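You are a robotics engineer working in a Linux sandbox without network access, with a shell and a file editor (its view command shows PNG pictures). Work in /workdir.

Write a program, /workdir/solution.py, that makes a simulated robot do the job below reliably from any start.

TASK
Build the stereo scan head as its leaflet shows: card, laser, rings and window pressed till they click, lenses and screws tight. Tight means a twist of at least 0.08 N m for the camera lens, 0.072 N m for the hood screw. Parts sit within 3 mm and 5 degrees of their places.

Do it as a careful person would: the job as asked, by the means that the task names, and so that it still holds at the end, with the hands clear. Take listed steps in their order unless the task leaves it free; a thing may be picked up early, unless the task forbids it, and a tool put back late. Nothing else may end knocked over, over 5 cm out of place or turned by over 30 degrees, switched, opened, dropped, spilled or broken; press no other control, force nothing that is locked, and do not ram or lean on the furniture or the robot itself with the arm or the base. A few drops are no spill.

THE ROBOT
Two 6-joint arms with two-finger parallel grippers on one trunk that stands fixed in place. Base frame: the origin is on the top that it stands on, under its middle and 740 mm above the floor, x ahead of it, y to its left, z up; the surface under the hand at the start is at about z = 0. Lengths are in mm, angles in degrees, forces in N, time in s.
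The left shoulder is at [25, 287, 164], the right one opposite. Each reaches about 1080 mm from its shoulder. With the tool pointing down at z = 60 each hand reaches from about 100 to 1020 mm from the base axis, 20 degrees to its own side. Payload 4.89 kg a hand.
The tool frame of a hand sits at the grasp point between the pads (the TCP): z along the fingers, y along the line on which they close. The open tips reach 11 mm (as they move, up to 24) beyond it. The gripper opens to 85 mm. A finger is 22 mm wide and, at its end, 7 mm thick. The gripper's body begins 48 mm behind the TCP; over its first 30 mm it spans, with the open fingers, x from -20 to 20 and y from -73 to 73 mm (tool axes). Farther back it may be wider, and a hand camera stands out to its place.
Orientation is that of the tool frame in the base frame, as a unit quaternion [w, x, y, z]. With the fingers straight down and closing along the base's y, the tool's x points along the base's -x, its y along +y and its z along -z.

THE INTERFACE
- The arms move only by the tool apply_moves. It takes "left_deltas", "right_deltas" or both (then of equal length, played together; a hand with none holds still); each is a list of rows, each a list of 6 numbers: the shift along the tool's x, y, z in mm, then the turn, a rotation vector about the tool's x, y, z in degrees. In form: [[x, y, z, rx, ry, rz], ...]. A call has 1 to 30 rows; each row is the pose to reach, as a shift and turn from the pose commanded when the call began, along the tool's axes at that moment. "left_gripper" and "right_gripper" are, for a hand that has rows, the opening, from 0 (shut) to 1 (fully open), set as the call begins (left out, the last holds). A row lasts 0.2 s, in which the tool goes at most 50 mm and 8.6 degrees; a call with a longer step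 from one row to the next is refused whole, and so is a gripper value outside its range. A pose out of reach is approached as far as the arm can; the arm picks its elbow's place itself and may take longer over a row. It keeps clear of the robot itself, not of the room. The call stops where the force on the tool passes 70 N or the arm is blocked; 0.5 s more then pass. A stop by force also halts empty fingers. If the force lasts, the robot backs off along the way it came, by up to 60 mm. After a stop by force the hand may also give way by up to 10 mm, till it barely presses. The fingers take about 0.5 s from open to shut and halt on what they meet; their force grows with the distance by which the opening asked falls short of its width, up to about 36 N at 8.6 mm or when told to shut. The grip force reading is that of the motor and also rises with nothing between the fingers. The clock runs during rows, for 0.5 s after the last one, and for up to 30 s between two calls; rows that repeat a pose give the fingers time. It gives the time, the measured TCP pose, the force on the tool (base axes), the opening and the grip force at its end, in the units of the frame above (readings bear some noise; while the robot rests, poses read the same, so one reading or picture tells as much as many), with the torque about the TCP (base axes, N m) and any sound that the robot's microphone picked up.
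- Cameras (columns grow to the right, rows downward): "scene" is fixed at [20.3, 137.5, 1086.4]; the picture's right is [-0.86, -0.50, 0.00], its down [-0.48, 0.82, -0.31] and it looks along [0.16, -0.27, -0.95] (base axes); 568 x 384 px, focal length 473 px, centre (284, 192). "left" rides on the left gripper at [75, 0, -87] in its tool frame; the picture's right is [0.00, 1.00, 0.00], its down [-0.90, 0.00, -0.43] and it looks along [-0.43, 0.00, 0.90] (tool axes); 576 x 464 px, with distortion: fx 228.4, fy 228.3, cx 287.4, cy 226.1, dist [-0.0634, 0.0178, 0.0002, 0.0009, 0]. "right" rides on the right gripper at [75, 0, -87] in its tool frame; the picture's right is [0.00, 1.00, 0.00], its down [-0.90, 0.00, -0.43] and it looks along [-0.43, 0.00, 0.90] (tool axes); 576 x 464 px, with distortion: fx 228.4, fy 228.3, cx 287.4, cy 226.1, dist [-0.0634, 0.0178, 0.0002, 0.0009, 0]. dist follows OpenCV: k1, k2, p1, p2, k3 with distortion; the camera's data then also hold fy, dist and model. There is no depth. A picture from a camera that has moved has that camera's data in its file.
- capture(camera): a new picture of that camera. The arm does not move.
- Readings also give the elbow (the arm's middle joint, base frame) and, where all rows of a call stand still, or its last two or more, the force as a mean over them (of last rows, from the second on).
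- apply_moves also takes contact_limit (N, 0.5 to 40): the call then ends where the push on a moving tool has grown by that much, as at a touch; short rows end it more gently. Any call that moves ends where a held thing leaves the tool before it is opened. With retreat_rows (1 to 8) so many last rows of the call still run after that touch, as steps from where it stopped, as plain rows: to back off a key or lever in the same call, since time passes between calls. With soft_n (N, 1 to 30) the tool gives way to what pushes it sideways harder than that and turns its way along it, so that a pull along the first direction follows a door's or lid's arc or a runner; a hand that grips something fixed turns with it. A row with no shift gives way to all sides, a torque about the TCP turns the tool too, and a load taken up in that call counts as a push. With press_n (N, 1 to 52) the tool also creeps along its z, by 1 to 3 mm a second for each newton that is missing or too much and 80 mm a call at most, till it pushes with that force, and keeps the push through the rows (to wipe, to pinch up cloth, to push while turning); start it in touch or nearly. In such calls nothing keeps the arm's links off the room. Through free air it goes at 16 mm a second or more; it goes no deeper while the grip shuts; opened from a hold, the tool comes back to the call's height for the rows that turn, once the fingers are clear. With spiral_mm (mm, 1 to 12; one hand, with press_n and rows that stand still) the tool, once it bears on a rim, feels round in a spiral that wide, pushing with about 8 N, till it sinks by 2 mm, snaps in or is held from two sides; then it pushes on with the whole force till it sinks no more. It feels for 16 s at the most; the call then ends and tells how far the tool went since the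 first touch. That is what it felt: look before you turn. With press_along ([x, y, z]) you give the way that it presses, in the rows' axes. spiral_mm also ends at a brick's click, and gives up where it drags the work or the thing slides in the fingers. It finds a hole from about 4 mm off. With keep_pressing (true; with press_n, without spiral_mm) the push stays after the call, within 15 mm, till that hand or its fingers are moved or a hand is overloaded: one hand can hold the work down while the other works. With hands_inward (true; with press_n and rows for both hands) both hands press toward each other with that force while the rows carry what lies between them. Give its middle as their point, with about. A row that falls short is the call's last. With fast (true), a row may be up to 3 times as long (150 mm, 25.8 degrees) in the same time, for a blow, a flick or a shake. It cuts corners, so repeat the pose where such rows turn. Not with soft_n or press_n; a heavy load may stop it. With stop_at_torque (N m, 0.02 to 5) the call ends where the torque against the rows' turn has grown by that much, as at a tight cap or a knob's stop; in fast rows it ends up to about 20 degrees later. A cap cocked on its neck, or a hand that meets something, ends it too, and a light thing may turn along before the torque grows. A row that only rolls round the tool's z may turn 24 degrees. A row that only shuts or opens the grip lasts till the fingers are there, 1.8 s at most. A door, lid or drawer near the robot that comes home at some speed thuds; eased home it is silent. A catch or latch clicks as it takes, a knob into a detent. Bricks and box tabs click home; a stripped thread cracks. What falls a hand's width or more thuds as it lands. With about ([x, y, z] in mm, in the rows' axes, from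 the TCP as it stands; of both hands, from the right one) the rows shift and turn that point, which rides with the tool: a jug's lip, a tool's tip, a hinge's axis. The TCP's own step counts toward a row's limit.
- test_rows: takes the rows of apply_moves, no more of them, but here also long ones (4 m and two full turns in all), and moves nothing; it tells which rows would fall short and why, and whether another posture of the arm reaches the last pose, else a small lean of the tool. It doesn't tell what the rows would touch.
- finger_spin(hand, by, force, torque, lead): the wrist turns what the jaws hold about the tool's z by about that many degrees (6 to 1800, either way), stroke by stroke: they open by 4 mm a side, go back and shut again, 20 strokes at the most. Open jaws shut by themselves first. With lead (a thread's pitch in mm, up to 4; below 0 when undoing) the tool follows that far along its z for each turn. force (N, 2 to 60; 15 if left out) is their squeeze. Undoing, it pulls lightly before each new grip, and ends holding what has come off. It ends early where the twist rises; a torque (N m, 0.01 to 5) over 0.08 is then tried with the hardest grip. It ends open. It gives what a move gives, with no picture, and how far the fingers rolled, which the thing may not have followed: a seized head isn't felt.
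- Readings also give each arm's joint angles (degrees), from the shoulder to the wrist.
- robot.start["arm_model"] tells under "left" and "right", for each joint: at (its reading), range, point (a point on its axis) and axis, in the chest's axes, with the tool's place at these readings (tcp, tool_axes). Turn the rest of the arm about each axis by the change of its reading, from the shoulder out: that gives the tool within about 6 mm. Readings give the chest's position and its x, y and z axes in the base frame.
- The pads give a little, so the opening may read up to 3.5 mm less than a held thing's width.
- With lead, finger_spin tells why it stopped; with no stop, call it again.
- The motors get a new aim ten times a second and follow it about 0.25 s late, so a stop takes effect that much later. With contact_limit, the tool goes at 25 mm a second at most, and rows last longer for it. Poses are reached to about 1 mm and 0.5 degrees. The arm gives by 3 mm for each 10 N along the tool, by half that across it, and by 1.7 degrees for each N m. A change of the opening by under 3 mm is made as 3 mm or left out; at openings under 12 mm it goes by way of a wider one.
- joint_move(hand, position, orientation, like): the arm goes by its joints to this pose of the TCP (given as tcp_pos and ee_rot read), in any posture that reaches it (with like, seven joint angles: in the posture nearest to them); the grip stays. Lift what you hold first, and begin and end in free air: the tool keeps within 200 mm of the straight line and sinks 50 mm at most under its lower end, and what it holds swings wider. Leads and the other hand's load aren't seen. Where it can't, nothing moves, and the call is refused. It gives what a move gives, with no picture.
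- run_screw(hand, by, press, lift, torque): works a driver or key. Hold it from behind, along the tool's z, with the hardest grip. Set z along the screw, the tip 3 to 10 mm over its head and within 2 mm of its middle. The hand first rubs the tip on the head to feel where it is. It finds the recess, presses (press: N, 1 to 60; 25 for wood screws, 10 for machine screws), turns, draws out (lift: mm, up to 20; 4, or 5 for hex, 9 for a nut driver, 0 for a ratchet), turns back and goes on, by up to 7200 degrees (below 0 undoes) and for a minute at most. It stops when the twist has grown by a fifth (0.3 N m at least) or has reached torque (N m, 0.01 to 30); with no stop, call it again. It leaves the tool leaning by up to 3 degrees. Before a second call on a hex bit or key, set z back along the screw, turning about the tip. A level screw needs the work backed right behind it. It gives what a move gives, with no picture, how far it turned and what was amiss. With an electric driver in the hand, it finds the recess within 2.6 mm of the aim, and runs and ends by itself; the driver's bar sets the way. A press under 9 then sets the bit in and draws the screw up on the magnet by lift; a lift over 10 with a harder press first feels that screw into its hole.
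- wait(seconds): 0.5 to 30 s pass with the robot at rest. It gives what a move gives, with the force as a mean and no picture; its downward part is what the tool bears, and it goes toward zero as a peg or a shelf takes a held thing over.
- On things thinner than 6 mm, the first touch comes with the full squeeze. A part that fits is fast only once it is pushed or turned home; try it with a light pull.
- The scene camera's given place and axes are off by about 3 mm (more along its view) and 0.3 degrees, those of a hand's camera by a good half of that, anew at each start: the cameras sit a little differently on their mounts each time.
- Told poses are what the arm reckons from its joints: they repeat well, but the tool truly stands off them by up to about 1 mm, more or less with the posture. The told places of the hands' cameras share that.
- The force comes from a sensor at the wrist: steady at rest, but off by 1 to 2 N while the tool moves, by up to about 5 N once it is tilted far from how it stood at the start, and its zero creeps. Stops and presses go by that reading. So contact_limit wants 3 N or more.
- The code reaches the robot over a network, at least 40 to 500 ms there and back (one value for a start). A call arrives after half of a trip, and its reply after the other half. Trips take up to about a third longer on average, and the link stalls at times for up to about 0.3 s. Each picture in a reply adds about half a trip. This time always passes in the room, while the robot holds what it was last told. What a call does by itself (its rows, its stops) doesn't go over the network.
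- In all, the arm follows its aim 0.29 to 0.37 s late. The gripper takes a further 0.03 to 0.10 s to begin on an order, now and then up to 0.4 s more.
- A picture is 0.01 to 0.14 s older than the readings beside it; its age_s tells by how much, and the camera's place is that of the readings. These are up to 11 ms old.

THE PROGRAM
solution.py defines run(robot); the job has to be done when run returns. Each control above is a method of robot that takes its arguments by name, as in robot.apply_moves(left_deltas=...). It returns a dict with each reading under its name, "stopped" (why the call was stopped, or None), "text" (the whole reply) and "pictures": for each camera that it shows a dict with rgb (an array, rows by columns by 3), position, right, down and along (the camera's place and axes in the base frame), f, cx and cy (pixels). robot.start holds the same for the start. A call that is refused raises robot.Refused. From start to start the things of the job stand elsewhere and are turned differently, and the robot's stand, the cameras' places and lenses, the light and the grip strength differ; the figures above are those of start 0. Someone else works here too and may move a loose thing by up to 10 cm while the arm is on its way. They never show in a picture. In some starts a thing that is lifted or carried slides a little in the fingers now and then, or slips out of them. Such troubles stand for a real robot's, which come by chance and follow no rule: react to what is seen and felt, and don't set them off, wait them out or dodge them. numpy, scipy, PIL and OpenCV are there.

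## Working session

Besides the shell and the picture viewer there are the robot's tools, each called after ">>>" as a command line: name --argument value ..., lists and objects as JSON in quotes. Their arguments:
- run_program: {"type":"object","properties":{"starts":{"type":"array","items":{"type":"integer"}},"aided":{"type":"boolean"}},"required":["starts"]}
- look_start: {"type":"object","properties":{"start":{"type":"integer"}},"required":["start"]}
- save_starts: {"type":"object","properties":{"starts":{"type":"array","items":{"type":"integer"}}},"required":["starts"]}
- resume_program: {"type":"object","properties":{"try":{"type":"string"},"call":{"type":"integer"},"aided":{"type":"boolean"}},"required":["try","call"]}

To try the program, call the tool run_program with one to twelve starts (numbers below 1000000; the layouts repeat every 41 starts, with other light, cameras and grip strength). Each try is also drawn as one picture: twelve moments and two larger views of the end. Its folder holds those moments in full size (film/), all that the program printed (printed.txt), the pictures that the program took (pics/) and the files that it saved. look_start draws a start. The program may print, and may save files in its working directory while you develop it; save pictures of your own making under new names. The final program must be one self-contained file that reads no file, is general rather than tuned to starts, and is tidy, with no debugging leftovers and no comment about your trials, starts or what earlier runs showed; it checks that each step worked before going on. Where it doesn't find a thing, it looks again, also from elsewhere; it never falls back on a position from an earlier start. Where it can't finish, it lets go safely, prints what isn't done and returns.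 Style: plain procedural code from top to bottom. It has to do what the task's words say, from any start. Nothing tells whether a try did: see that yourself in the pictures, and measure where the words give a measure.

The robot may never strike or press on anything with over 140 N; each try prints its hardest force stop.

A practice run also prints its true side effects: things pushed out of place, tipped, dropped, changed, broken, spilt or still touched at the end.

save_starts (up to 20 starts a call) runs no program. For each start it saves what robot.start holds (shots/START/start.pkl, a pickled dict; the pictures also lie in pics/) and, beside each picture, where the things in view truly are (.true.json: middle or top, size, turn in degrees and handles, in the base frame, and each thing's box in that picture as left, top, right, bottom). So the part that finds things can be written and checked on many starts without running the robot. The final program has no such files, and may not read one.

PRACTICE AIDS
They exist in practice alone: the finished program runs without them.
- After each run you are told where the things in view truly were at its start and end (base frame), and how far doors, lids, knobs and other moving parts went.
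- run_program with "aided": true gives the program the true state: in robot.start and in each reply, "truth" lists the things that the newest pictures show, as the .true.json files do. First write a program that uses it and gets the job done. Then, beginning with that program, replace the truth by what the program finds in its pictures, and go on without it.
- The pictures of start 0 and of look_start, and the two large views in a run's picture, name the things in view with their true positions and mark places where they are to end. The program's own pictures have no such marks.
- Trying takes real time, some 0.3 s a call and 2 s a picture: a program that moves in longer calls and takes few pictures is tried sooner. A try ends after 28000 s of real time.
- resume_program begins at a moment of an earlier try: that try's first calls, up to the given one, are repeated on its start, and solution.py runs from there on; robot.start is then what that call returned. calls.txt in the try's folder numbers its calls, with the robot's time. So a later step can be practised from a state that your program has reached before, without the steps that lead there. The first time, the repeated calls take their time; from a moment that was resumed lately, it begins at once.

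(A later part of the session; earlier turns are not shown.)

View /workdir/runs/043_start25/film.png

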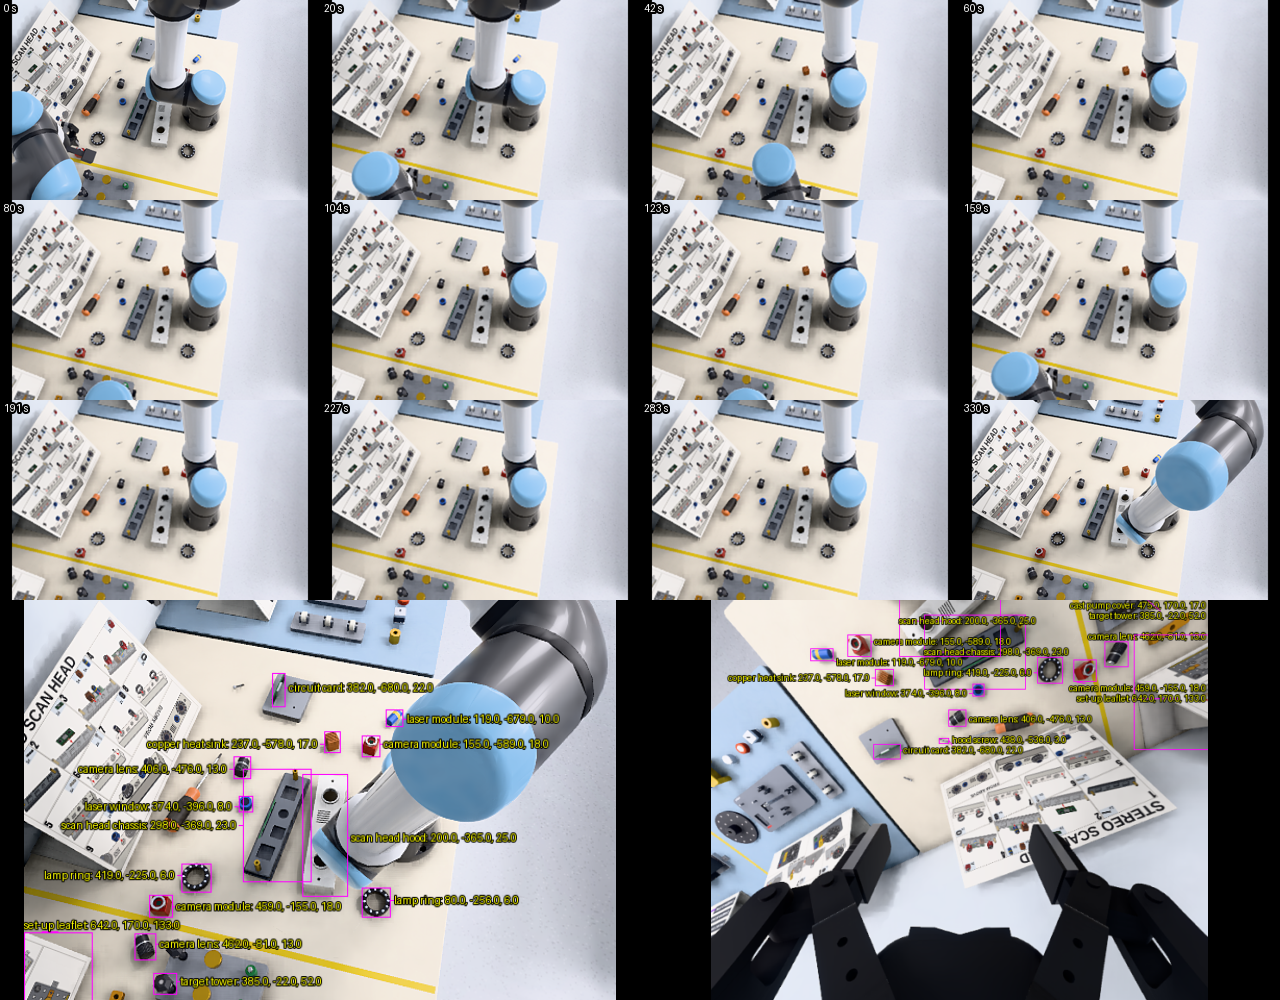

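```bash
cd /workdir; ls shots | tr '\n' ' '; cat dev/rep; dev/rep 043 | cut -c1-220
```

```text
0 1 10 11 12 13 14 15 16 17 18 19 2 3 4 5 6 7 8 9 #!/bin/bash
# one line per step for each start of a run
for d in $(ls -d /workdir/runs/$1* | sort -V); do python3 - $d <<'PY'
import sys,re
L=open(sys.argv[1]+'/log.txt').read().split('\n'); out=[]; cur=None; t=0
for l in L:
    m=re.match(r'#\d+ ([\d.]+) ',l)
    if m: t=float(m[1])
    if l.startswith('====='): cur=dict(k=l.split()[2][:3],t=t,p=0,x=''); out.append(cur)
    if cur is None: continue
    cur['e']=t
    if '> probe' in l: cur['p']+=1
    if '> TROUBLE' in l: cur['x']+='!'
    if '> SLID' in l: cur['x']+='s'
    if 'passed its limit' in l or 'blocked' in l: cur['x']+='F'
    if 'out of reach' in l: cur['x']+='R'
    if '> stiff' in l: cur['x']+='q'
    if 'by look_round' in l and cur['k']!='cha': cur['x']+='l'
def sq(x): return ''.join(c+(str(x.count(c)) if x.count(c)>1 else '') for c in dict.fromkeys(x))
print(sys.argv[1].split('/')[-1][4:],*[f"{c['k']}{c['e']-c['t']:.0f}"+(f"p{c['p']}" if c['p']>1 else '')+sq(c['x']) for c in out],*[l.split('real')[1] for l in L if '> cpu' in l])
PY
done
start20 cha138 car42 sin43 las64p2 mod37 mod36 hoo42 scr250p4 scr286 len164 len167 rin36 rin93p2! win55  1327.55
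start21 cha153 car65 sin62p2 las69 mod58p3 mod74p5 hoo49 scr280 scr590!21l3  1226.86
start22 cha143 car49 sin103!l7 las77 mod46 mod45 hoo60l3 scr262 scr280 len176l3 len196l3 rin38 rin42 win49  1390.6
start23 cha182 car54 sin49p2 las92p2 mod39 mod52p3 hoo55p2 scr282p4! scr316! len181l3 len271!l10 rin39 rin48 win84  1424.86
start24 cha153 car52 sin56 las90p3 mod36 mod70 hoo46 scr287 scr292 len178 len180 rin43 rin57 win76  1305.95
start25 cha327F35!7  208.77
start26 cha135 car46 sin37 las72 mod46 mod34 hoo35 scr291 scr335!l7 len217 len162 rin49 rin59 win434p6!5l4  1767.51
start27 cha138 car41 sin53p2 las88p3 mod69l3 mod41p2 hoo36 scr266 scr441p3!l7R2 len223 len156 rin36 rin40 win51  1446.46
start41 cha140 car59p3 sin31 las80p2 mod89l3 mod36 hoo39 scr364! scr360p2! len160 len184 rin43 rin48 win66  1468.69
start42 cha180 car59p3 sin37 las119p5 mod60 mod60 hoo44 scr490p12!3 scr240 len171 len168 rin39 rin38 win72  1524.91
start46 cha138 car48 sin55p2 las164R2l3 mod45 mod34 hoo60 scr397!2l14 scr457p2!2l14 len214 len175 rin38 rin94p2! win56  1723.92
start54 cha208 car80p5 sin47p2 las84 mod62p2 mod90p8 hoo51 scr435p17l6 scr287p2 len176 len264 rin49 rin42 win388p4!3l4  1919.12
```

>>> save_starts --starts '[25,28,29,30,31,32,33,34,35,36,37,38,39,40,21]'

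```text
shots/25: start.pkl, pics/000_scene.true.json, pics/000_right.true.json, pics/000_left.true.json
shots/28: start.pkl, pics/000_scene.true.json, pics/000_right.true.json, pics/000_left.true.json
shots/29: start.pkl, pics/000_scene.true.json, pics/000_right.true.json, pics/000_left.true.json
shots/30: start.pkl, pics/000_scene.true.json, pics/000_right.true.json, pics/000_left.true.json
shots/31: start.pkl, pics/000_scene.true.json, pics/000_right.true.json, pics/000_left.true.json
shots/32: start.pkl, pics/000_scene.true.json, pics/000_right.true.json, pics/000_left.true.json
shots/33: start.pkl, pics/000_scene.true.json, pics/000_right.true.json, pics/000_left.true.json
shots/34: start.pkl, pics/000_scene.true.json, pics/000_right.true.json, pics/000_left.true.json
shots/35: start.pkl, pics/000_scene.true.json, pics/000_right.true.json, pics/000_left.true.json
shots/36: start.pkl, pics/000_scene.true.json, pics/000_right.true.json, pics/000_left.true.json
shots/37: start.pkl, pics/000_scene.true.json, pics/000_right.true.json, pics/000_left.true.json
shots/38: start.pkl, pics/000_scene.true.json, pics/000_right.true.json, pics/000_left.true.json
shots/39: start.pkl, pics/000_scene.true.json, pics/000_right.true.json, pics/000_left.true.json
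shots/40: start.pkl, pics/000_scene.true.json, pics/000_right.true.json, pics/000_left.true.json
shots/21: start.pkl, pics/000_scene.true.json, pics/000_right.true.json, pics/000_left.true.json
```

```bash
cd /workdir; dev/sm 043_start25 | head -70 | cut -c1-230
```

```text
===== 0 chassis 2
 > TROUBLE the left hand finds no free way
 > TROUBLE the left hand finds no free way
 > TROUBLE the left hand finds no free way
 > TROUBLE the left hand finds no free way
 > TROUBLE the left hand finds no free way
 > TROUBLE the left hand finds no free way
 > TROUBLE the left hand finds no free way
 > LATE
 > cpu 3.44 real 208.77
```

```bash
cd /workdir; grep -v "^  *>" runs/043_start25/log.txt | head -60 | cut -c1-250; cat > /tmp/l.py <<'EOF'
import json,glob,pickle,numpy as np,cv2
ims=[]
for s in sorted(map(int,[d.split('/')[-1] for d in glob.glob('/workdir/shots/*')])):
    T={}
    for f in glob.glob(f'/workdir/shots/{s}/pics/*.true.json'):
        j=json.load(open(f)); j=j if isinstance(j,list) else j.get('things',j)
        for t in j: T[(t['name'],tuple(np.round(t.get('middle',t.get('top')))))]=1
    st=pickle.load(open(f'/workdir/shots/{s}/start.pkl','rb')); sc=st['pictures']['scene']
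    P=np.array([p for n,p in T if any(w in n for w in('chassis','sink','module','hood','card','lens','ring','window','screwd'))])
    g=lambda w:[tuple(int(x) for x in p[:2]) for n,p in T if w in n][:1]
    print(s,'cam',np.round(sc['position']),np.round(sc['along'],2),'L',np.round(st['left_tcp_pos']),'R',np.round(st['right_tcp_pos']),'x',P[:,0].min(),P[:,0].max(),'y',P[:,1].min(),P[:,1].max(),'ch',g('chassis'),'leaf',g('head leaflet'),'set',g('set-up'),g('tower'))
    if s>20: im=sc['rgb'].copy(); cv2.putText(im,str(s),(5,25),0,1,(255,0,0),2); ims.append(cv2.resize(im,None,fx=0.7,fy=0.7,interpolation=cv2.INTER_AREA))
while len(ims)%4: ims.append(0*ims[0])
cv2.imwrite('/workdir/v/a.png',np.vstack([np.hstack(ims[i:i+4]) for i in range(0,len(ims),4)])[...,::-1])
EOF
python3 /tmp/l.py
```

```text
#1 1.4 apply_moves {'left_deltas': 3} l:[382.7, -64.8, 345.0] F[0.2, 0.1, -0.8] w85.2  
#2 2.7 apply_moves {'right_deltas': 2} r:[207.2, -921.0, 345.2] F[-0.1, -0.5, -0.2] w85.2  
===== 0 chassis 2
#3 4.2 apply_moves {'left_deltas': 1, 'left_gripper': 0.10588235294117647} l:[382.7, -64.8, 344.8] F[0.2, 0.2, -0.8] w8.0 left_mean force: [0.12, 0.25, -0.8] | right_mean force: [-0.03, -0.4, -0.42] 
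#4 6.8 apply_moves {'left_deltas': 8} l:[401.7, 150.3, 361.7] F[0.1, 2.0, 0.0] w8.0 the left forearm leant on something, up to 31 N 
#5 snap left by survey
#6 8.3 apply_moves {'left_deltas': 2} l:[402.0, 144.0, 362.2] F[0.9, 2.4, 0.2] w8.0 the left forearm leant on something, up to 23 N | stops so far: 1 | stopped in row 2 (left hand): the arm was blocked; the commanded pose is now the measured one STOP
#7 snap left by survey
#8 11.1 apply_moves {'left_deltas': 7} l:[455.1, 199.5, 213.2] F[-0.1, -0.1, 0.2] w8.0 stops so far: 1 
#9 snap left by survey
#10 12.8 apply_moves {'left_deltas': 2} l:[455.1, 154.8, 212.6] F[0.1, 0.9, -0.2] w8.0 stops so far: 1 
#11 snap left by survey
#12 15.3 apply_moves {'left_deltas': 6} l:[455.2, -0.7, 213.0] F[0.1, 0.3, -0.4] w8.0 stops so far: 1 
#13 snap left by survey
#14 17.1 apply_moves {'left_deltas': 2} l:[455.2, -45.5, 213.3] F[-0.2, 0.4, -0.1] w8.0 stops so far: 1 
#15 snap left by survey
#16 19.6 apply_moves {'left_deltas': 6} l:[314.9, 0.5, 212.3] F[0.6, 0.5, -0.4] w8.0 stops so far: 1 
#17 snap left by survey
#18 21.3 apply_moves {'left_deltas': 2} l:[314.8, -45.3, 213.0] F[0.4, 0.3, -0.7] w8.0 stops so far: 1 
#19 snap left by survey
#20 23.9 apply_moves {'left_deltas': 6} l:[184.7, 0.3, 213.4] F[-0.2, 0.3, -0.4] w8.0 stops so far: 1 
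#21 snap left by survey
#22 25.7 apply_moves {'left_deltas': 2} l:[185.0, -45.0, 212.6] F[0.2, 0.6, -0.2] w8.0 stops so far: 1 
#23 snap left by survey
#24 28.8 apply_moves {'left_deltas': 9} l:[203.8, 33.7, 226.9] F[-0.4, 0.5, 0.0] w8.0 the left forearm leant on something, up to 112 N | hardest press of base, trunk or arm so far: 73 N | stops so far: 2 | stopped in row 6 (left hand): the arm was bl
#25 30.7 apply_moves {'left_deltas': 5} l:[184.9, -45.1, 212.9] F[0.5, 0.8, -0.2] w8.0 hardest press of base, trunk or arm so far: 73 N | stops so far: 2 
#26 36.0 apply_moves {'right_deltas': 22} r:[-18.5, -611.1, 714.7] F[0.1, -0.3, 0.0] w85.2 hardest press of base, trunk or arm so far: 73 N | stops so far: 2 
#27 37.5 apply_moves {'right_deltas': 3} r:[16.8, -578.7, 726.5] F[-0.2, -0.5, -0.4] w85.2 hardest press of base, trunk or arm so far: 73 N | stops so far: 2 
#28 40.1 apply_moves {'left_deltas': 9} l:[203.7, 35.7, 227.1] F[0.2, 0.7, -0.2] w8.0 the left forearm leant on something, up to 108 N | hardest press of base, trunk or arm so far: 80 N | stops so far: 3 | stopped in row 6 (left hand): the arm was bl
#29 42.1 apply_moves {'left_deltas': 5} l:[185.9, -45.0, 213.4] F[0.3, 0.3, -0.3] w8.0 hardest press of base, trunk or arm so far: 80 N | stops so far: 3 
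#30 47.4 apply_moves {'left_deltas': 20} l:[468.4, 381.0, 428.1] F[0.0, 0.3, 0.0] w8.0 the left forearm leant on something, up to 65 N | hardest press of base, trunk or arm so far: 80 N | stops so far: 4 | stopped in row 19 (left hand): the arm was b
#31 49.9 apply_moves {'left_deltas': 8} l:[443.8, 175.1, 341.1] F[0.1, 0.6, -0.3] w8.0 hardest press of base, trunk or arm so far: 80 N | stops so far: 4 
#32 52.2 apply_moves {'left_deltas': 10} l:[265.6, 180.1, 274.4] F[0.3, -0.2, -0.3] w8.0 the left forearm leant on something, up to 66 N | hardest press of base, trunk or arm so far: 80 N | stops so far: 5 | stopped in row 8 (left hand): the arm was 
#33 54.5 apply_moves {'left_deltas': 7} l:[444.0, 175.9, 341.1] F[-0.6, -0.2, -0.4] w8.0 the left forearm leant on something, up to 26 N | hardest press of base, trunk or arm so far: 80 N | stops so far: 5 
#34 55.6 apply_moves {'left_deltas': 1, 'left_gripper': 0.10588235294117647} l:[443.7, 176.1, 341.1] F[-0.6, -0.1, -0.5] w8.0 left_mean force: [-0.45, -0.09, -0.59] | right_mean force: [0.09, -0.33, -0.36] | hardest press of base, trunk or arm so far
#35 58.1 apply_moves {'left_deltas': 8} l:[401.8, 150.1, 361.5] F[0.9, 2.0, 0.7] w8.0 the left forearm leant on something, up to 27 N | hardest press of base, trunk or arm so far: 80 N | stops so far: 5 
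#36 snap left by survey
#37 59.7 apply_moves {'left_deltas': 2} l:[401.7, 148.0, 362.1] F[0.8, 2.3, 0.5] w8.0 the left forearm leant on something, up to 61 N | hardest press of base, trunk or arm so far: 80 N | stops so far: 6 | stopped in row 2 (left hand): the arm was blo
#38 snap left by survey
#39 62.5 apply_moves {'left_deltas': 7} l:[455.2, 199.7, 213.4] F[0.2, 0.1, 0.0] w8.0 the left forearm leant on something, up to 13 N | hardest press of base, trunk or arm so far: 80 N | stops so far: 6 
#40 snap left by survey
#41 64.2 apply_moves {'left_deltas': 2} l:[455.1, 155.1, 212.7] F[0.0, 0.3, -0.3] w8.0 hardest press of base, trunk or arm so far: 80 N | stops so far: 6 
#42 snap left by survey
#43 66.8 apply_moves {'left_deltas': 6} l:[454.5, -0.4, 213.7] F[0.7, 0.4, -0.1] w8.0 hardest press of base, trunk or arm so far: 80 N | stops so far: 6 
#44 snap left by survey
#45 68.5 apply_moves {'left_deltas': 2} l:[454.6, -45.3, 213.9] F[0.3, 0.2, -0.3] w8.0 hardest press of base, trunk or arm so far: 80 N | stops so far: 6 
#46 snap left by survey
#47 71.1 apply_moves {'left_deltas': 6} l:[315.1, 0.3, 212.6] F[0.4, -0.1, -0.1] w8.0 hardest press of base, trunk or arm so far: 80 N | stops so far: 6 
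#48 snap left by survey
#49 72.8 apply_moves {'left_deltas': 2} l:[315.2, -45.0, 213.2] F[0.1, 0.3, -0.2] w8.0 hardest press of base, trunk or arm so far: 80 N | stops so far: 6 
#50 snap left by survey
#51 75.4 apply_moves {'left_deltas': 6} l:[185.2, 0.1, 212.8] F[0.8, -0.8, -0.4] w8.0 hardest press of base, trunk or arm so far: 80 N | stops so far: 6 
#52 snap left by survey
#53 77.2 apply_moves {'left_deltas': 2} l:[184.9, -45.5, 213.7] F[0.3, 0.2, -0.4] w8.0 hardest press of base, trunk or arm so far: 80 N | stops so far: 6 
#54 snap left by survey
#55 80.2 apply_moves {'left_deltas': 9} l:[202.6, 28.8, 230.6] F[0.1, 0.1, -0.1] w8.0 the left forearm leant on something, up to 46 N | hardest press of base, trunk or arm so far: 80 N | stops so far: 7 | stopped in row 6 (left hand): the arm was blo
#56 82.1 apply_moves {'left_deltas': 5} l:[184.9, -45.7, 213.1] F[0.2, -0.1, -0.4] w8.0 hardest press of base, trunk or arm so far: 80 N | stops so far: 7 
#57 83.9 apply_moves {'left_deltas': 9} l:[203.4, 40.1, 230.7] F[0.2, -0.3, 0.0] w8.0 the left forearm leant on something, up to 48 N | hardest press of base, trunk or arm so far: 80 N | stops so far: 8 | stopped in row 6 (left hand): the arm was blo
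#58 85.8 apply_moves {'left_deltas': 5} l:[184.1, -46.2, 214.1] F[0.5, 0.1, -0.1] w8.0 the left forearm leant on something, up to 10 N | hardest press of base, trunk or arm so far: 80 N | stops so far: 8 
#59 91.0 apply_moves {'left_deltas': 20} l:[467.8, 380.1, 427.4] F[0.1, 0.0, -0.1] w8.0 the left forearm leant on something, up to 65 N | hardest press of base, trunk or arm so far: 80 N | stops so far: 9 | stopped in row 19 (left hand): the arm was AttributeError: 'NoneType' object has no attribute 'rint'

The above exception was the direct cause of the following exception:

Traceback (most recent call last):
  File "/tmp/l.py", line 7, in <module>
    for t in j: T[(t['name'],tuple(np.round(t.get('middle',t.get('top')))))]=1
                                   ~~~~~~~~^^^^^^^^^^^^^^^^^^^^^^^^^^^^^^
TypeError: loop of ufunc does not support argument 0 of type NoneType which has no callable rint method
```

View /workdir/v/a.png

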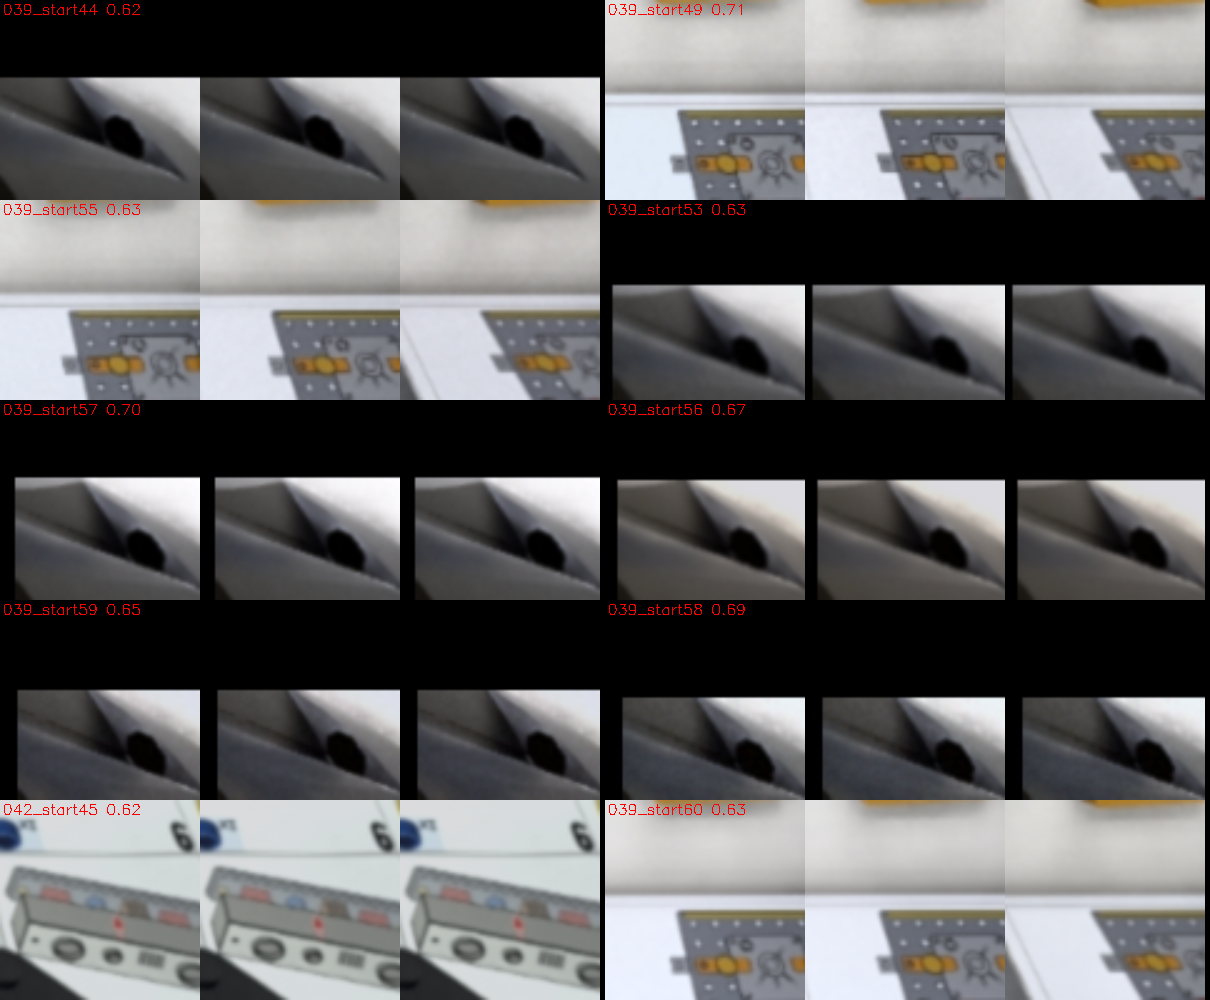

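```bash
cd /workdir; head -c 700 shots/25/pics/000_scene.true.json; sed -i "s/t.get('middle',t.get('top'))/next(v for k,v in t.items() if k.startswith(('middle','top')))/" /tmp/l.py; python3 /tmp/l.py
```

```text
{"time_s": 0.0, "things": [{"name": "scan head chassis", "centre": [298.0, -369.0, 23.0], "size": [234.0, 58.0, 46.0], "yaw": -95.0, "tilt": 0, "foot_top_z": [0.0, 46.0], "box": [210, 166, 268, 270]}, {"name": "copper heat sink", "centre": [237.0, -578.0, 17.0], "size": [25.0, 25.0, 34.0], "yaw": 123.0, "tilt": 0, "foot_top_z": [0.0, 34.0]}, {"name": "camera module", "centre": [155.0, -589.0, 18.0], "size": [29.0, 29.0, 36.0], "yaw": -10.0, "tilt": 0, "foot_top_z": [0.0, 36.0], "box": [331, 130, 341, 140]}, {"name": "camera module", "centre": [459.0, -155.0, 18.0], "size": [29.0, 29.0, 36.0], "yaw": 99.0, "tilt": 0, "foot_top_z": [0.0, 36.0], "box": [120, 283, 140, 303]}, {"name": "scan headTraceback (most recent call last):
  File "/tmp/l.py", line 7, in <module>
    for t in j: T[(t['name'],tuple(np.round(next(v for k,v in t.items() if k.startswith(('middle','top'))))))]=1
                                            ~~~~^^^^^^^^^^^^^^^^^^^^^^^^^^^^^^^^^^^^^^^^^^^^^^^^^^^^^^^^^^
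StopIteration
```

View /workdir/v/a.png

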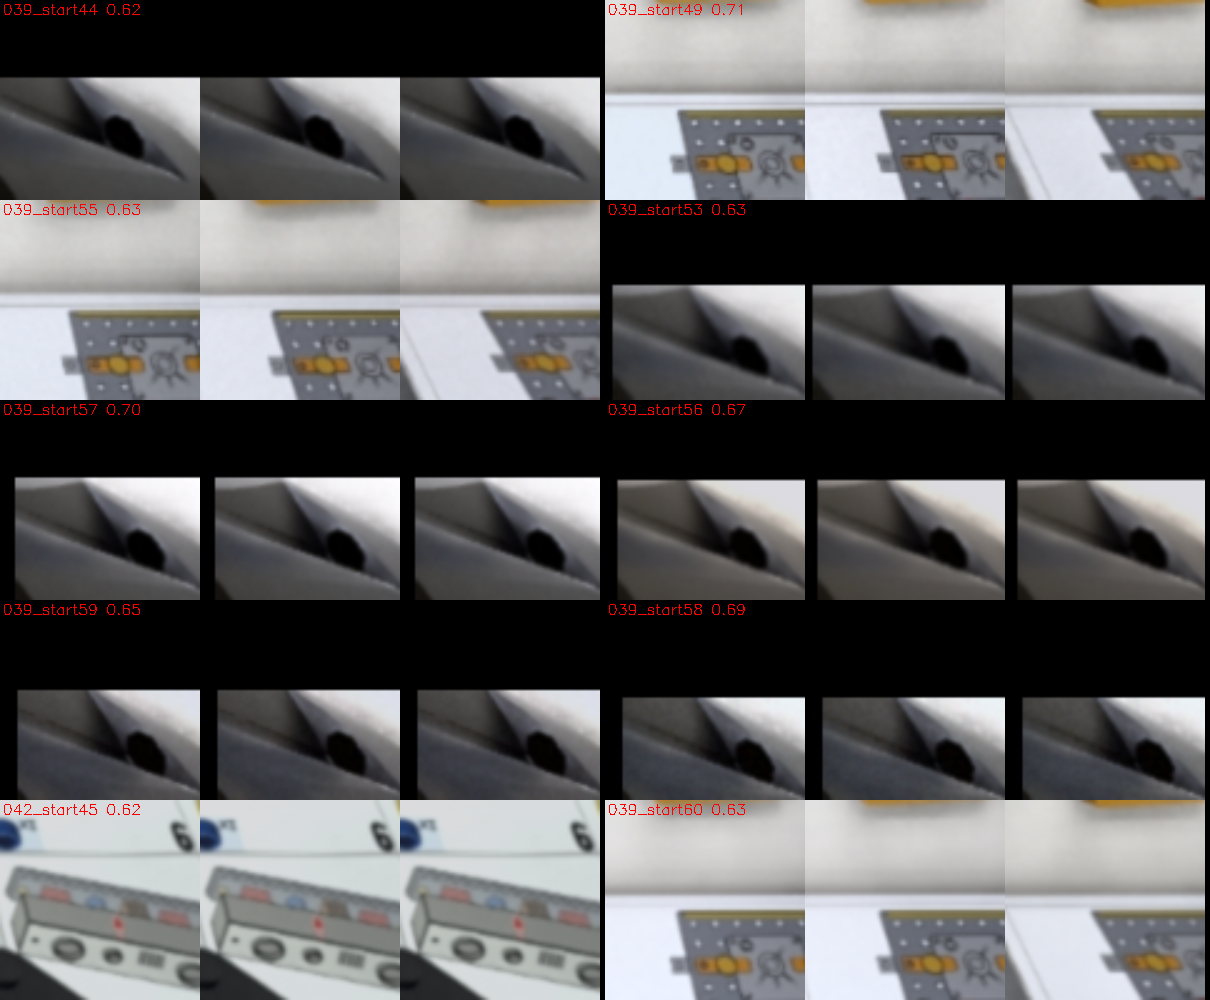

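```bash
cd /workdir; sed -i "s/('middle','top')/('centre','middle','top')/" /tmp/l.py; python3 /tmp/l.py
```

```text
0 cam [  20.  138. 1086.] [ 0.16 -0.27 -0.95] L [539. 156. 283.] R [ 520. -210.  299.] x 16.0 544.0 y -276.0 219.0 ch [(253, -59)] leaf [(589, -84)] set [] [(335, 272)]
1 cam [  63. -279. 1054.] [ 0.11  0.27 -0.96] L [548. 118. 275.] R [ 501. -330.  342.] x 87.0 509.0 y -312.0 198.0 ch [(188, -75)] leaf [(592, -56)] set [] [(335, 272)]
2 cam [-135. -133. 1115.] [ 0.36 -0.05 -0.93] L [558.  55. 323.] R [ 597. -532.  304.] x 102.0 459.0 y -471.0 220.0 ch [(274, -80)] leaf [(596, -133)] set [] [(335, 222)]
3 cam [-138.  119. 1086.] [ 0.46 -0.17 -0.87] L [556.  73. 312.] R [ 541. -416.  329.] x 117.0 437.0 y -368.0 267.0 ch [(271, 11)] leaf [(587, -52)] set [] [(335, 272)]
4 cam [-102.   -5.  840.] [ 0.39 -0.03 -0.92] L [630. 274. 323.] R [ 538. -255.  252.] x 112.0 435.0 y -419.0 272.0 ch [(264, -53)] leaf [(574, -53)] set [(592, 520)] []
5 cam [  3. 666. 387.] [ 0.34 -0.89 -0.31] L [561.   8. 237.] R [ 513. -282.  272.] x 183.0 452.0 y -403.0 204.0 ch [(258, -50)] leaf [(580, 43)] set [] [(335, 272)]
6 cam [  40.   11. 1085.] [ 0.29 -0.15 -0.95] L [551. 103. 301.] R [ 576. -456.  279.] x 120.0 516.0 y -307.0 207.0 ch [(267, -60)] leaf [(581, -93)] set [] [(335, 272)]
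7 cam [  67.  -49. 1042.] [ 0.2  -0.02 -0.98] L [505. 246. 332.] R [ 587. -255.  336.] x 109.0 450.0 y -316.0 262.0 ch [(176, -68)] leaf [(596, -77)] set [] [(335, 272)]
8 cam [-104.   -3. 1398.] [ 0.34 -0.07 -0.94] L [475.  -4. 285.] R [ 559. -477.  279.] x 88.0 535.0 y -360.0 195.0 ch [(320, -96)] leaf [(642, -100)] set [] []
9 cam [ -15.  -86. 1001.] [ 0.3   0.08 -0.95] L [579. 209. 300.] R [ 517. -218.  269.] x 105.0 485.0 y -308.0 276.0 ch [(252, -26)] leaf [(591, -33)] set [] [(335, 272)]
10 cam [  90. -336. 1036.] [ 0.21  0.27 -0.94] L [645.  53. 249.] R [ 457. -431.  294.] x 171.0 536.0 y -422.0 147.0 ch [(308, -124)] leaf [(638, -42)] set [] []
11 cam [  42.    8. 1055.] [ 0.26 -0.1  -0.96] L [562.   2. 302.] R [ 422. -480.  247.] x 89.0 542.0 y -421.0 175.0 ch [(178, -189)] leaf [(647, -112)] set [] []
12 cam [-112.  193. 1072.] [ 0.31 -0.31 -0.9 ] L [624. 243. 327.] R [ 597. -292.  289.] x 40.0 444.0 y -299.0 194.0 ch [(248, -47)] leaf [(591, 1)] set [(591, 520)] []
13 cam [  25.  -92. 1077.] [ 0.25 -0.11 -0.96] L [474. -24. 295.] R [ 493. -585.  345.] x 92.0 584.0 y -374.0 139.0 ch [(218, -374)] leaf [(632, -223)] set [] []
14 cam [  54.  -54. 1049.] [ 0.29 -0.09 -0.95] L [474. -34. 252.] R [ 499. -570.  267.] x 83.0 489.0 y -443.0 194.0 ch [(423, -443)] leaf [(635, -133)] set [] []
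15 cam [  -9.   32. 1091.] [ 0.2  -0.09 -0.98] L [628. 192. 282.] R [ 505. -244.  273.] x 112.0 500.0 y -320.0 241.0 ch [(263, -43)] leaf [(591, -42)] set [] []
16 cam [ -92.    3. 1106.] [ 0.4  -0.06 -0.91] L [548. 120. 253.] R [ 636. -458.  276.] x 102.0 468.0 y -340.0 243.0 ch [(102, -151)] leaf [(588, -20)] set [] [(335, 272)]
17 cam [  72.  115. 1044.] [ 0.24 -0.3  -0.92] L [560.  29. 306.] R [ 576. -429.  338.] x 144.0 512.0 y -439.0 116.0 ch [(300, -153)] leaf [(642, -150)] set [] [(385, 172)]
18 cam [-59. -22. 994.] [ 0.36 -0.11 -0.93] L [639.  39. 246.] R [ 505. -411.  244.] x 92.0 505.0 y -336.0 209.0 ch [(308, -100)] leaf [(644, -62)] set [] []
19 cam [  14. -239. 1045.] [ 0.27  0.22 -0.94] L [560.  35. 334.] R [ 480. -403.  336.] x 141.0 515.0 y -424.0 174.0 ch [(189, -148)] leaf [(648, -108)] set [] []
21 cam [  36.    2. 1042.] [ 0.22 -0.24 -0.94] L [472. -48. 276.] R [ 458. -628.  239.] x 110.0 508.0 y -384.0 125.0 ch [(271, -88)] leaf [] set [] []
25 cam [112.  66. 961.] [ 0.11 -0.47 -0.88] L [383. -64. 289.] R [ 208. -921.  302.] x 80.0 462.0 y -680.0 -81.0 ch [(298, -369)] leaf [] set [] [(385, -78)]
28 cam [  94. -182. 1107.] [ 0.19 -0.03 -0.98] L [474.  33. 295.] R [ 521. -593.  286.] x 114.0 508.0 y -332.0 149.0 ch [(322, -107)] leaf [] set [] []
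29 cam [  98.  186. 1045.] [ 0.21 -0.35 -0.92] L [543. 142. 340.] R [ 634. -461.  245.] x 158.0 549.0 y -450.0 196.0 ch [(295, -86)] leaf [(646, -144)] set [] [(385, 222)]
30 cam [  10.   74. 1095.] [ 0.3  -0.06 -0.95] L [594. 232. 345.] R [ 539. -350.  310.] x 158.0 486.0 y -445.0 122.0 ch [(158, -96)] leaf [(639, -196)] set [(642, 420)] [(385, 228)]
31 cam [  66.  -47. 1096.] [ 0.32 -0.1  -0.94] L [555.  78. 298.] R [ 631. -506.  338.] x 72.0 533.0 y -399.0 232.0 ch [(313, -35)] leaf [(624, -59)] set [] [(385, 272)]
32 cam [  -2.  -34. 1033.] [ 0.23 -0.04 -0.97] L [554.  87. 310.] R [ 440. -348.  280.] x 3.0 485.0 y -366.0 242.0 ch [(187, -41)] leaf [(542, -50)] set [] []
33 cam [  22.   91. 1020.] [ 0.33 -0.17 -0.93] L [551. 107. 291.] R [ 570. -392.  262.] x 105.0 562.0 y -324.0 233.0 ch [(306, -87)] leaf [(642, -73)] set [] [(385, 272)]
34 cam [  44.   -3. 1098.] [ 0.22 -0.09 -0.97] L [534. 172. 312.] R [ 636. -432.  245.] x 69.0 416.0 y -326.0 160.0 ch [(244, 27)] leaf [(596, -109)] set [] [(335, 272)]
35 cam [ -52.   -9. 1158.] [ 0.29 -0.06 -0.96] L [586. 165. 241.] R [ 633. -402.  345.] x 10.0 436.0 y -328.0 201.0 ch [(266, -59)] leaf [(586, -65)] set [] [(335, 272)]
36 cam [ 157. -404.  954.] [ 0.12  0.36 -0.92] L [619.  83. 282.] R [ 488. -381.  336.] x 130.0 504.0 y -393.0 180.0 ch [(219, -107)] leaf [(649, -81)] set [] []
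37 cam [ 130.  -13. 1031.] [ 0.18 -0.18 -0.97] L [561.  15. 326.] R [ 462. -393.  309.] x 101.0 520.0 y -450.0 176.0 ch [(239, -85)] leaf [(642, -100)] set [] []
38 cam [  89.  219. 1043.] [ 0.19 -0.42 -0.89] L [551. 108. 288.] R [ 587. -437.  298.] x 144.0 523.0 y -403.0 210.0 ch [(315, -61)] leaf [(622, -73)] set [] [(385, 222)]
39 cam [  79.  177. 1034.] [ 0.24 -0.38 -0.89] L [543. 140. 338.] R [ 649. -390.  331.] x 194.0 481.0 y -403.0 180.0 ch [(194, -109)] leaf [(642, -100)] set [] [(385, 222)]
40 cam [ 104.   10. 1113.] [ 0.19 -0.19 -0.96] L [558.  65. 335.] R [ 630. -493.  237.] x 192.0 491.0 y -391.0 181.0 ch [(317, -140)] leaf [(641, -83)] set [] [(385, 222)]
```

View /workdir/v/a.png

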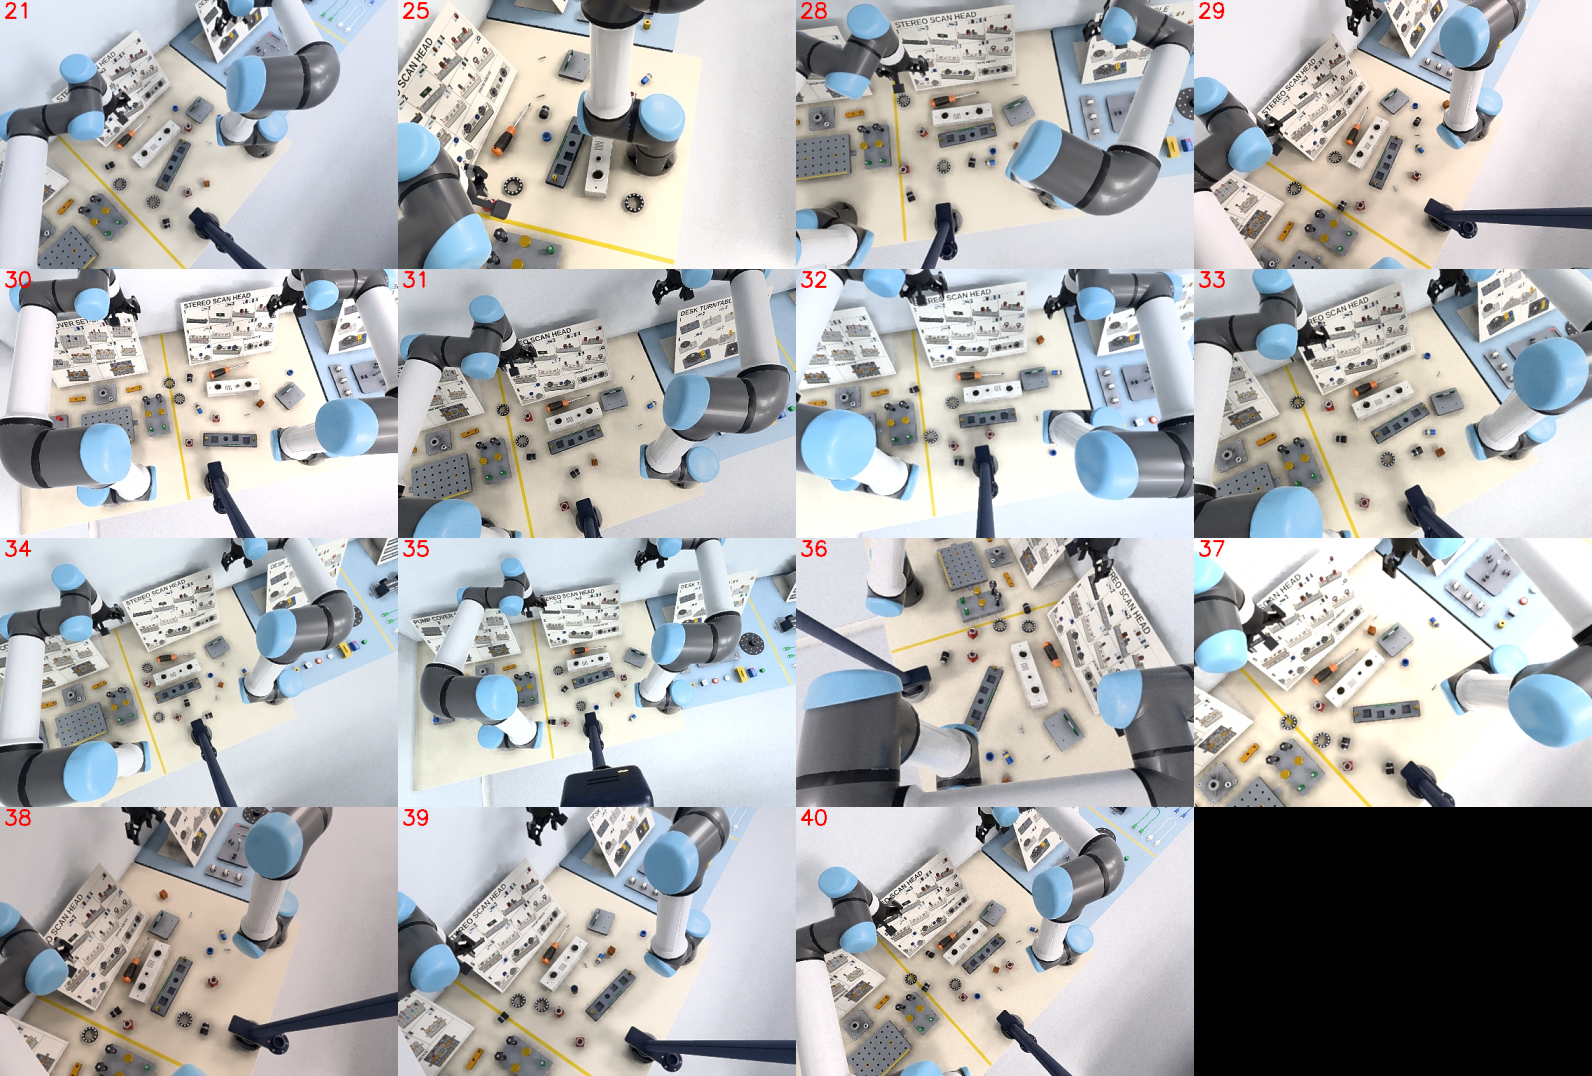

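```bash
cd /workdir; cat dev/lib.py | head -20; cat src/a0_note.py; cat dev/mk | head -40; grep -n "STOP" runs/043_start25/log.txt | head -8 | cut -c1-420; ls runs/043_start25 | head -20; head -12 runs/043_start25/calls.txt | cut -c1-200
```

```text
import glob,pickle,json,sys,os,time
for _f in sorted(glob.glob('/workdir/src/*.py')): exec(compile(open(_f).read(),_f,'exec'))
np.set_printoptions(precision=2, suppress=True, linewidth=170)
def grid(ims,n,path='/workdir/v/a.png'):
    h=max(i.shape[0] for i in ims); w=max(i.shape[1] for i in ims)
    ims=[cv2.copyMakeBorder(i,0,h-i.shape[0],0,w-i.shape[1],cv2.BORDER_CONSTANT) for i in ims]
    while len(ims)%n: ims.append(np.zeros_like(ims[0]))
    cv2.imwrite(path,np.vstack([np.hstack(ims[i:i+n]) for i in range(0,len(ims),n)])[...,::-1])
def u8(shot): return np.clip(shot['layers'][...,:3]/4096*225,0,255).astype(np.uint8)
def overlay(shot,items,s=3,half=None,at=None,screens=()):
    pts=[]
    for model,pose in items:
        e=visible_edges(model,pose,shot,screens)
        if len(e): pts.append(project(shot,carry(pose,e[:,:3])))
    im=u8(shot); H,W=im.shape[:2]
    al=np.vstack(pts) if pts else np.array([[W/2,H/2]])
    if at is not None: al=project(shot,np.atleast_2d(at))
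    if half is None: lo=np.maximum(al.min(0)-12,0).astype(int); hi=np.minimum(al.max(0)+12,(W,H)).astype(int)
    else:
        c=np.clip((al.min(0)+al.max(0))/2,half,np.array((W,H))-half); lo=(c-half).astype(int); hi=lo+2*np.array(half)
def note(*a): pass
#!/usr/bin/env python3
"""self-contained logging version -> solution.py"""
import glob,sys
src='import glob,pickle,json,sys,os,time\n'+''.join(open(f).read() for f in sorted(glob.glob('/workdir/src/*.py')))
src+='np.set_printoptions(precision=2, suppress=True, linewidth=170)\n'
dbg=open('/workdir/dev/dbg.py').read().replace("exec(open('/workdir/dev/lib.py').read())\n",'')
a=dbg.index('def truth_of'); b=dbg.index('def wedge'); dbg=dbg[:a]+dbg[b:]
a=dbg.index('def load_state'); b=dbg.index('def note'); dbg=dbg[:a]+dbg[b:]
drive='''
class Late(Exception): pass
_ts=take_stock; CNT=[0]; LIMIT=%s
def take_stock(robot):
    CNT[0]+=1
    if CNT[0]>7 or now['clock']>LIMIT: raise Late()
    _ts(robot)
_adv=advance
def advance(robot,kind,seat):
    if now['clock']>LIMIT: raise Late()
    _adv(robot,kind,seat)
_ds=do_step
def do_step(robot,kind,seat):
    i=len(fitted()); log('=====',i,kind,robot.n)
    try: ok=_ds(robot,kind,seat)
    except Late: ok=False; note('LATE')
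    save_state(robot,f'{i}'); return ok
_run=run
def run(robot):
    t=time.time(); _run(Spy(robot)); note('cpu',time.process_time(),'real',time.time()-t)
'''%(sys.argv[1] if len(sys.argv)>1 else 2800)
open('/workdir/solution.py','w').write(src+dbg+drive); compile(src+dbg+drive,'s','exec'); print('ok')
7:#6 8.3 apply_moves {'left_deltas': 2} l:[402.0, 144.0, 362.2] F[0.9, 2.4, 0.2] w8.0 the left forearm leant on something, up to 23 N | stops so far: 1 | stopped in row 2 (left hand): the arm was blocked; the commanded pose is now the measured one STOP:stopped in row 2 (left hand): the arm was blocked; the commanded pose is now the measured one
25:#24 28.8 apply_moves {'left_deltas': 9} l:[203.8, 33.7, 226.9] F[-0.4, 0.5, 0.0] w8.0 the left forearm leant on something, up to 112 N | hardest press of base, trunk or arm so far: 73 N | stops so far: 2 | stopped in row 6 (left hand): the arm was blocked (forearm on something outside); the commanded pose is now the measured one STOP:stopped in row 6 (left hand): the arm was blocked (forearm on something outside);
29:#28 40.1 apply_moves {'left_deltas': 9} l:[203.7, 35.7, 227.1] F[0.2, 0.7, -0.2] w8.0 the left forearm leant on something, up to 108 N | hardest press of base, trunk or arm so far: 80 N | stops so far: 3 | stopped in row 6 (left hand): the arm was blocked (forearm on something outside); the commanded pose is now the measured one STOP:stopped in row 6 (left hand): the arm was blocked (forearm on something outside);
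31:#30 47.4 apply_moves {'left_deltas': 20} l:[468.4, 381.0, 428.1] F[0.0, 0.3, 0.0] w8.0 the left forearm leant on something, up to 65 N | hardest press of base, trunk or arm so far: 80 N | stops so far: 4 | stopped in row 19 (left hand): the arm was blocked (forearm on something outside); the commanded pose is now the measured one STOP:stopped in row 19 (left hand): the arm was blocked (forearm on something outside
33:#32 52.2 apply_moves {'left_deltas': 10} l:[265.6, 180.1, 274.4] F[0.3, -0.2, -0.3] w8.0 the left forearm leant on something, up to 66 N | hardest press of base, trunk or arm so far: 80 N | stops so far: 5 | stopped in row 8 (left hand): the arm was blocked (forearm on something outside); the commanded pose is now the measured one STOP:stopped in row 8 (left hand): the arm was blocked (forearm on something outside
39:#37 59.7 apply_moves {'left_deltas': 2} l:[401.7, 148.0, 362.1] F[0.8, 2.3, 0.5] w8.0 the left forearm leant on something, up to 61 N | hardest press of base, trunk or arm so far: 80 N | stops so far: 6 | stopped in row 2 (left hand): the arm was blocked (forearm on something outside); the commanded pose is now the measured one STOP:stopped in row 2 (left hand): the arm was blocked (forearm on something outside); 
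57:#55 80.2 apply_moves {'left_deltas': 9} l:[202.6, 28.8, 230.6] F[0.1, 0.1, -0.1] w8.0 the left forearm leant on something, up to 46 N | hardest press of base, trunk or arm so far: 80 N | stops so far: 7 | stopped in row 6 (left hand): the arm was blocked; the commanded pose is now the measured one STOP:stopped in row 6 (left hand): the arm was blocked; the commanded pose is now the measured one
59:#57 83.9 apply_moves {'left_deltas': 9} l:[203.4, 40.1, 230.7] F[0.2, -0.3, 0.0] w8.0 the left forearm leant on something, up to 48 N | hardest press of base, trunk or arm so far: 80 N | stops so far: 8 | stopped in row 6 (left hand): the arm was blocked (forearm on something outside); the commanded pose is now the measured one STOP:stopped in row 6 (left hand): the arm was blocked (forearm on something outside); 
calls.txt
film
film.png
log.txt
pics
printed.txt
sh
solution.py
state_0.pkl
1 1.4 s apply_moves
2 2.7 s apply_moves
3 4.2 s apply_moves
4 6.8 s apply_moves
5 7.1 s capture
6 8.3 s apply_moves
7 8.6 s capture
8 11.1 s apply_moves
9 11.4 s capture
10 12.8 s apply_moves
11 13.1 s capture
12 15.3 s apply_moves
```

```bash
cd /workdir; cat > /tmp/g.py <<'EOF'
import pickle,numpy as np,cv2,glob,sys
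def plan(p,step=4):
    g=np.mgrid[900:-300:-step,1000:-1100:-step,0:1][...,0].transpose(1,2,0).astype(float)
    l=(g-p['position'])@np.array([p['right'],p['down'],p['along']]).T
    z=np.maximum(l[...,2],1); x,y=l[...,0]/z,l[...,1]/z
    d=p.get('dist',[0]*5); r=np.minimum(x*x+y*y,4); k=1+r*(d[0]+r*d[1])
    return cv2.remap(p['rgb'],np.float32(x*k*p['f']+p['cx']),np.float32(y*k*p['f']+p['cy']),cv2.INTER_LINEAR)
rows=[]
for s in (25,0,5,32):
    st=pickle.load(open(f'/workdir/shots/{s}/start.pkl','rb'))
    r=[plan(st['pictures'][c]) for c in ('scene','left','right')]
    for im in r:
        for y in range(-1000,1001,200): cv2.putText(im,str(y),((1000-y)//4-10,295),0,0.3,(255,0,0)); cv2.line(im,((1000-y)//4,275),((1000-y)//4,285),(255,0,0))
        for x in range(-200,900,200): cv2.putText(im,'-'+str(x),(0,(900-x)//4+3),0,0.3,(255,0,0))
    rows.append(np.hstack(r))
cv2.imwrite('/workdir/v/a.png',np.vstack(rows)[...,::-1])
EOF
python3 /tmp/g.py
```

```text
(no output)
```

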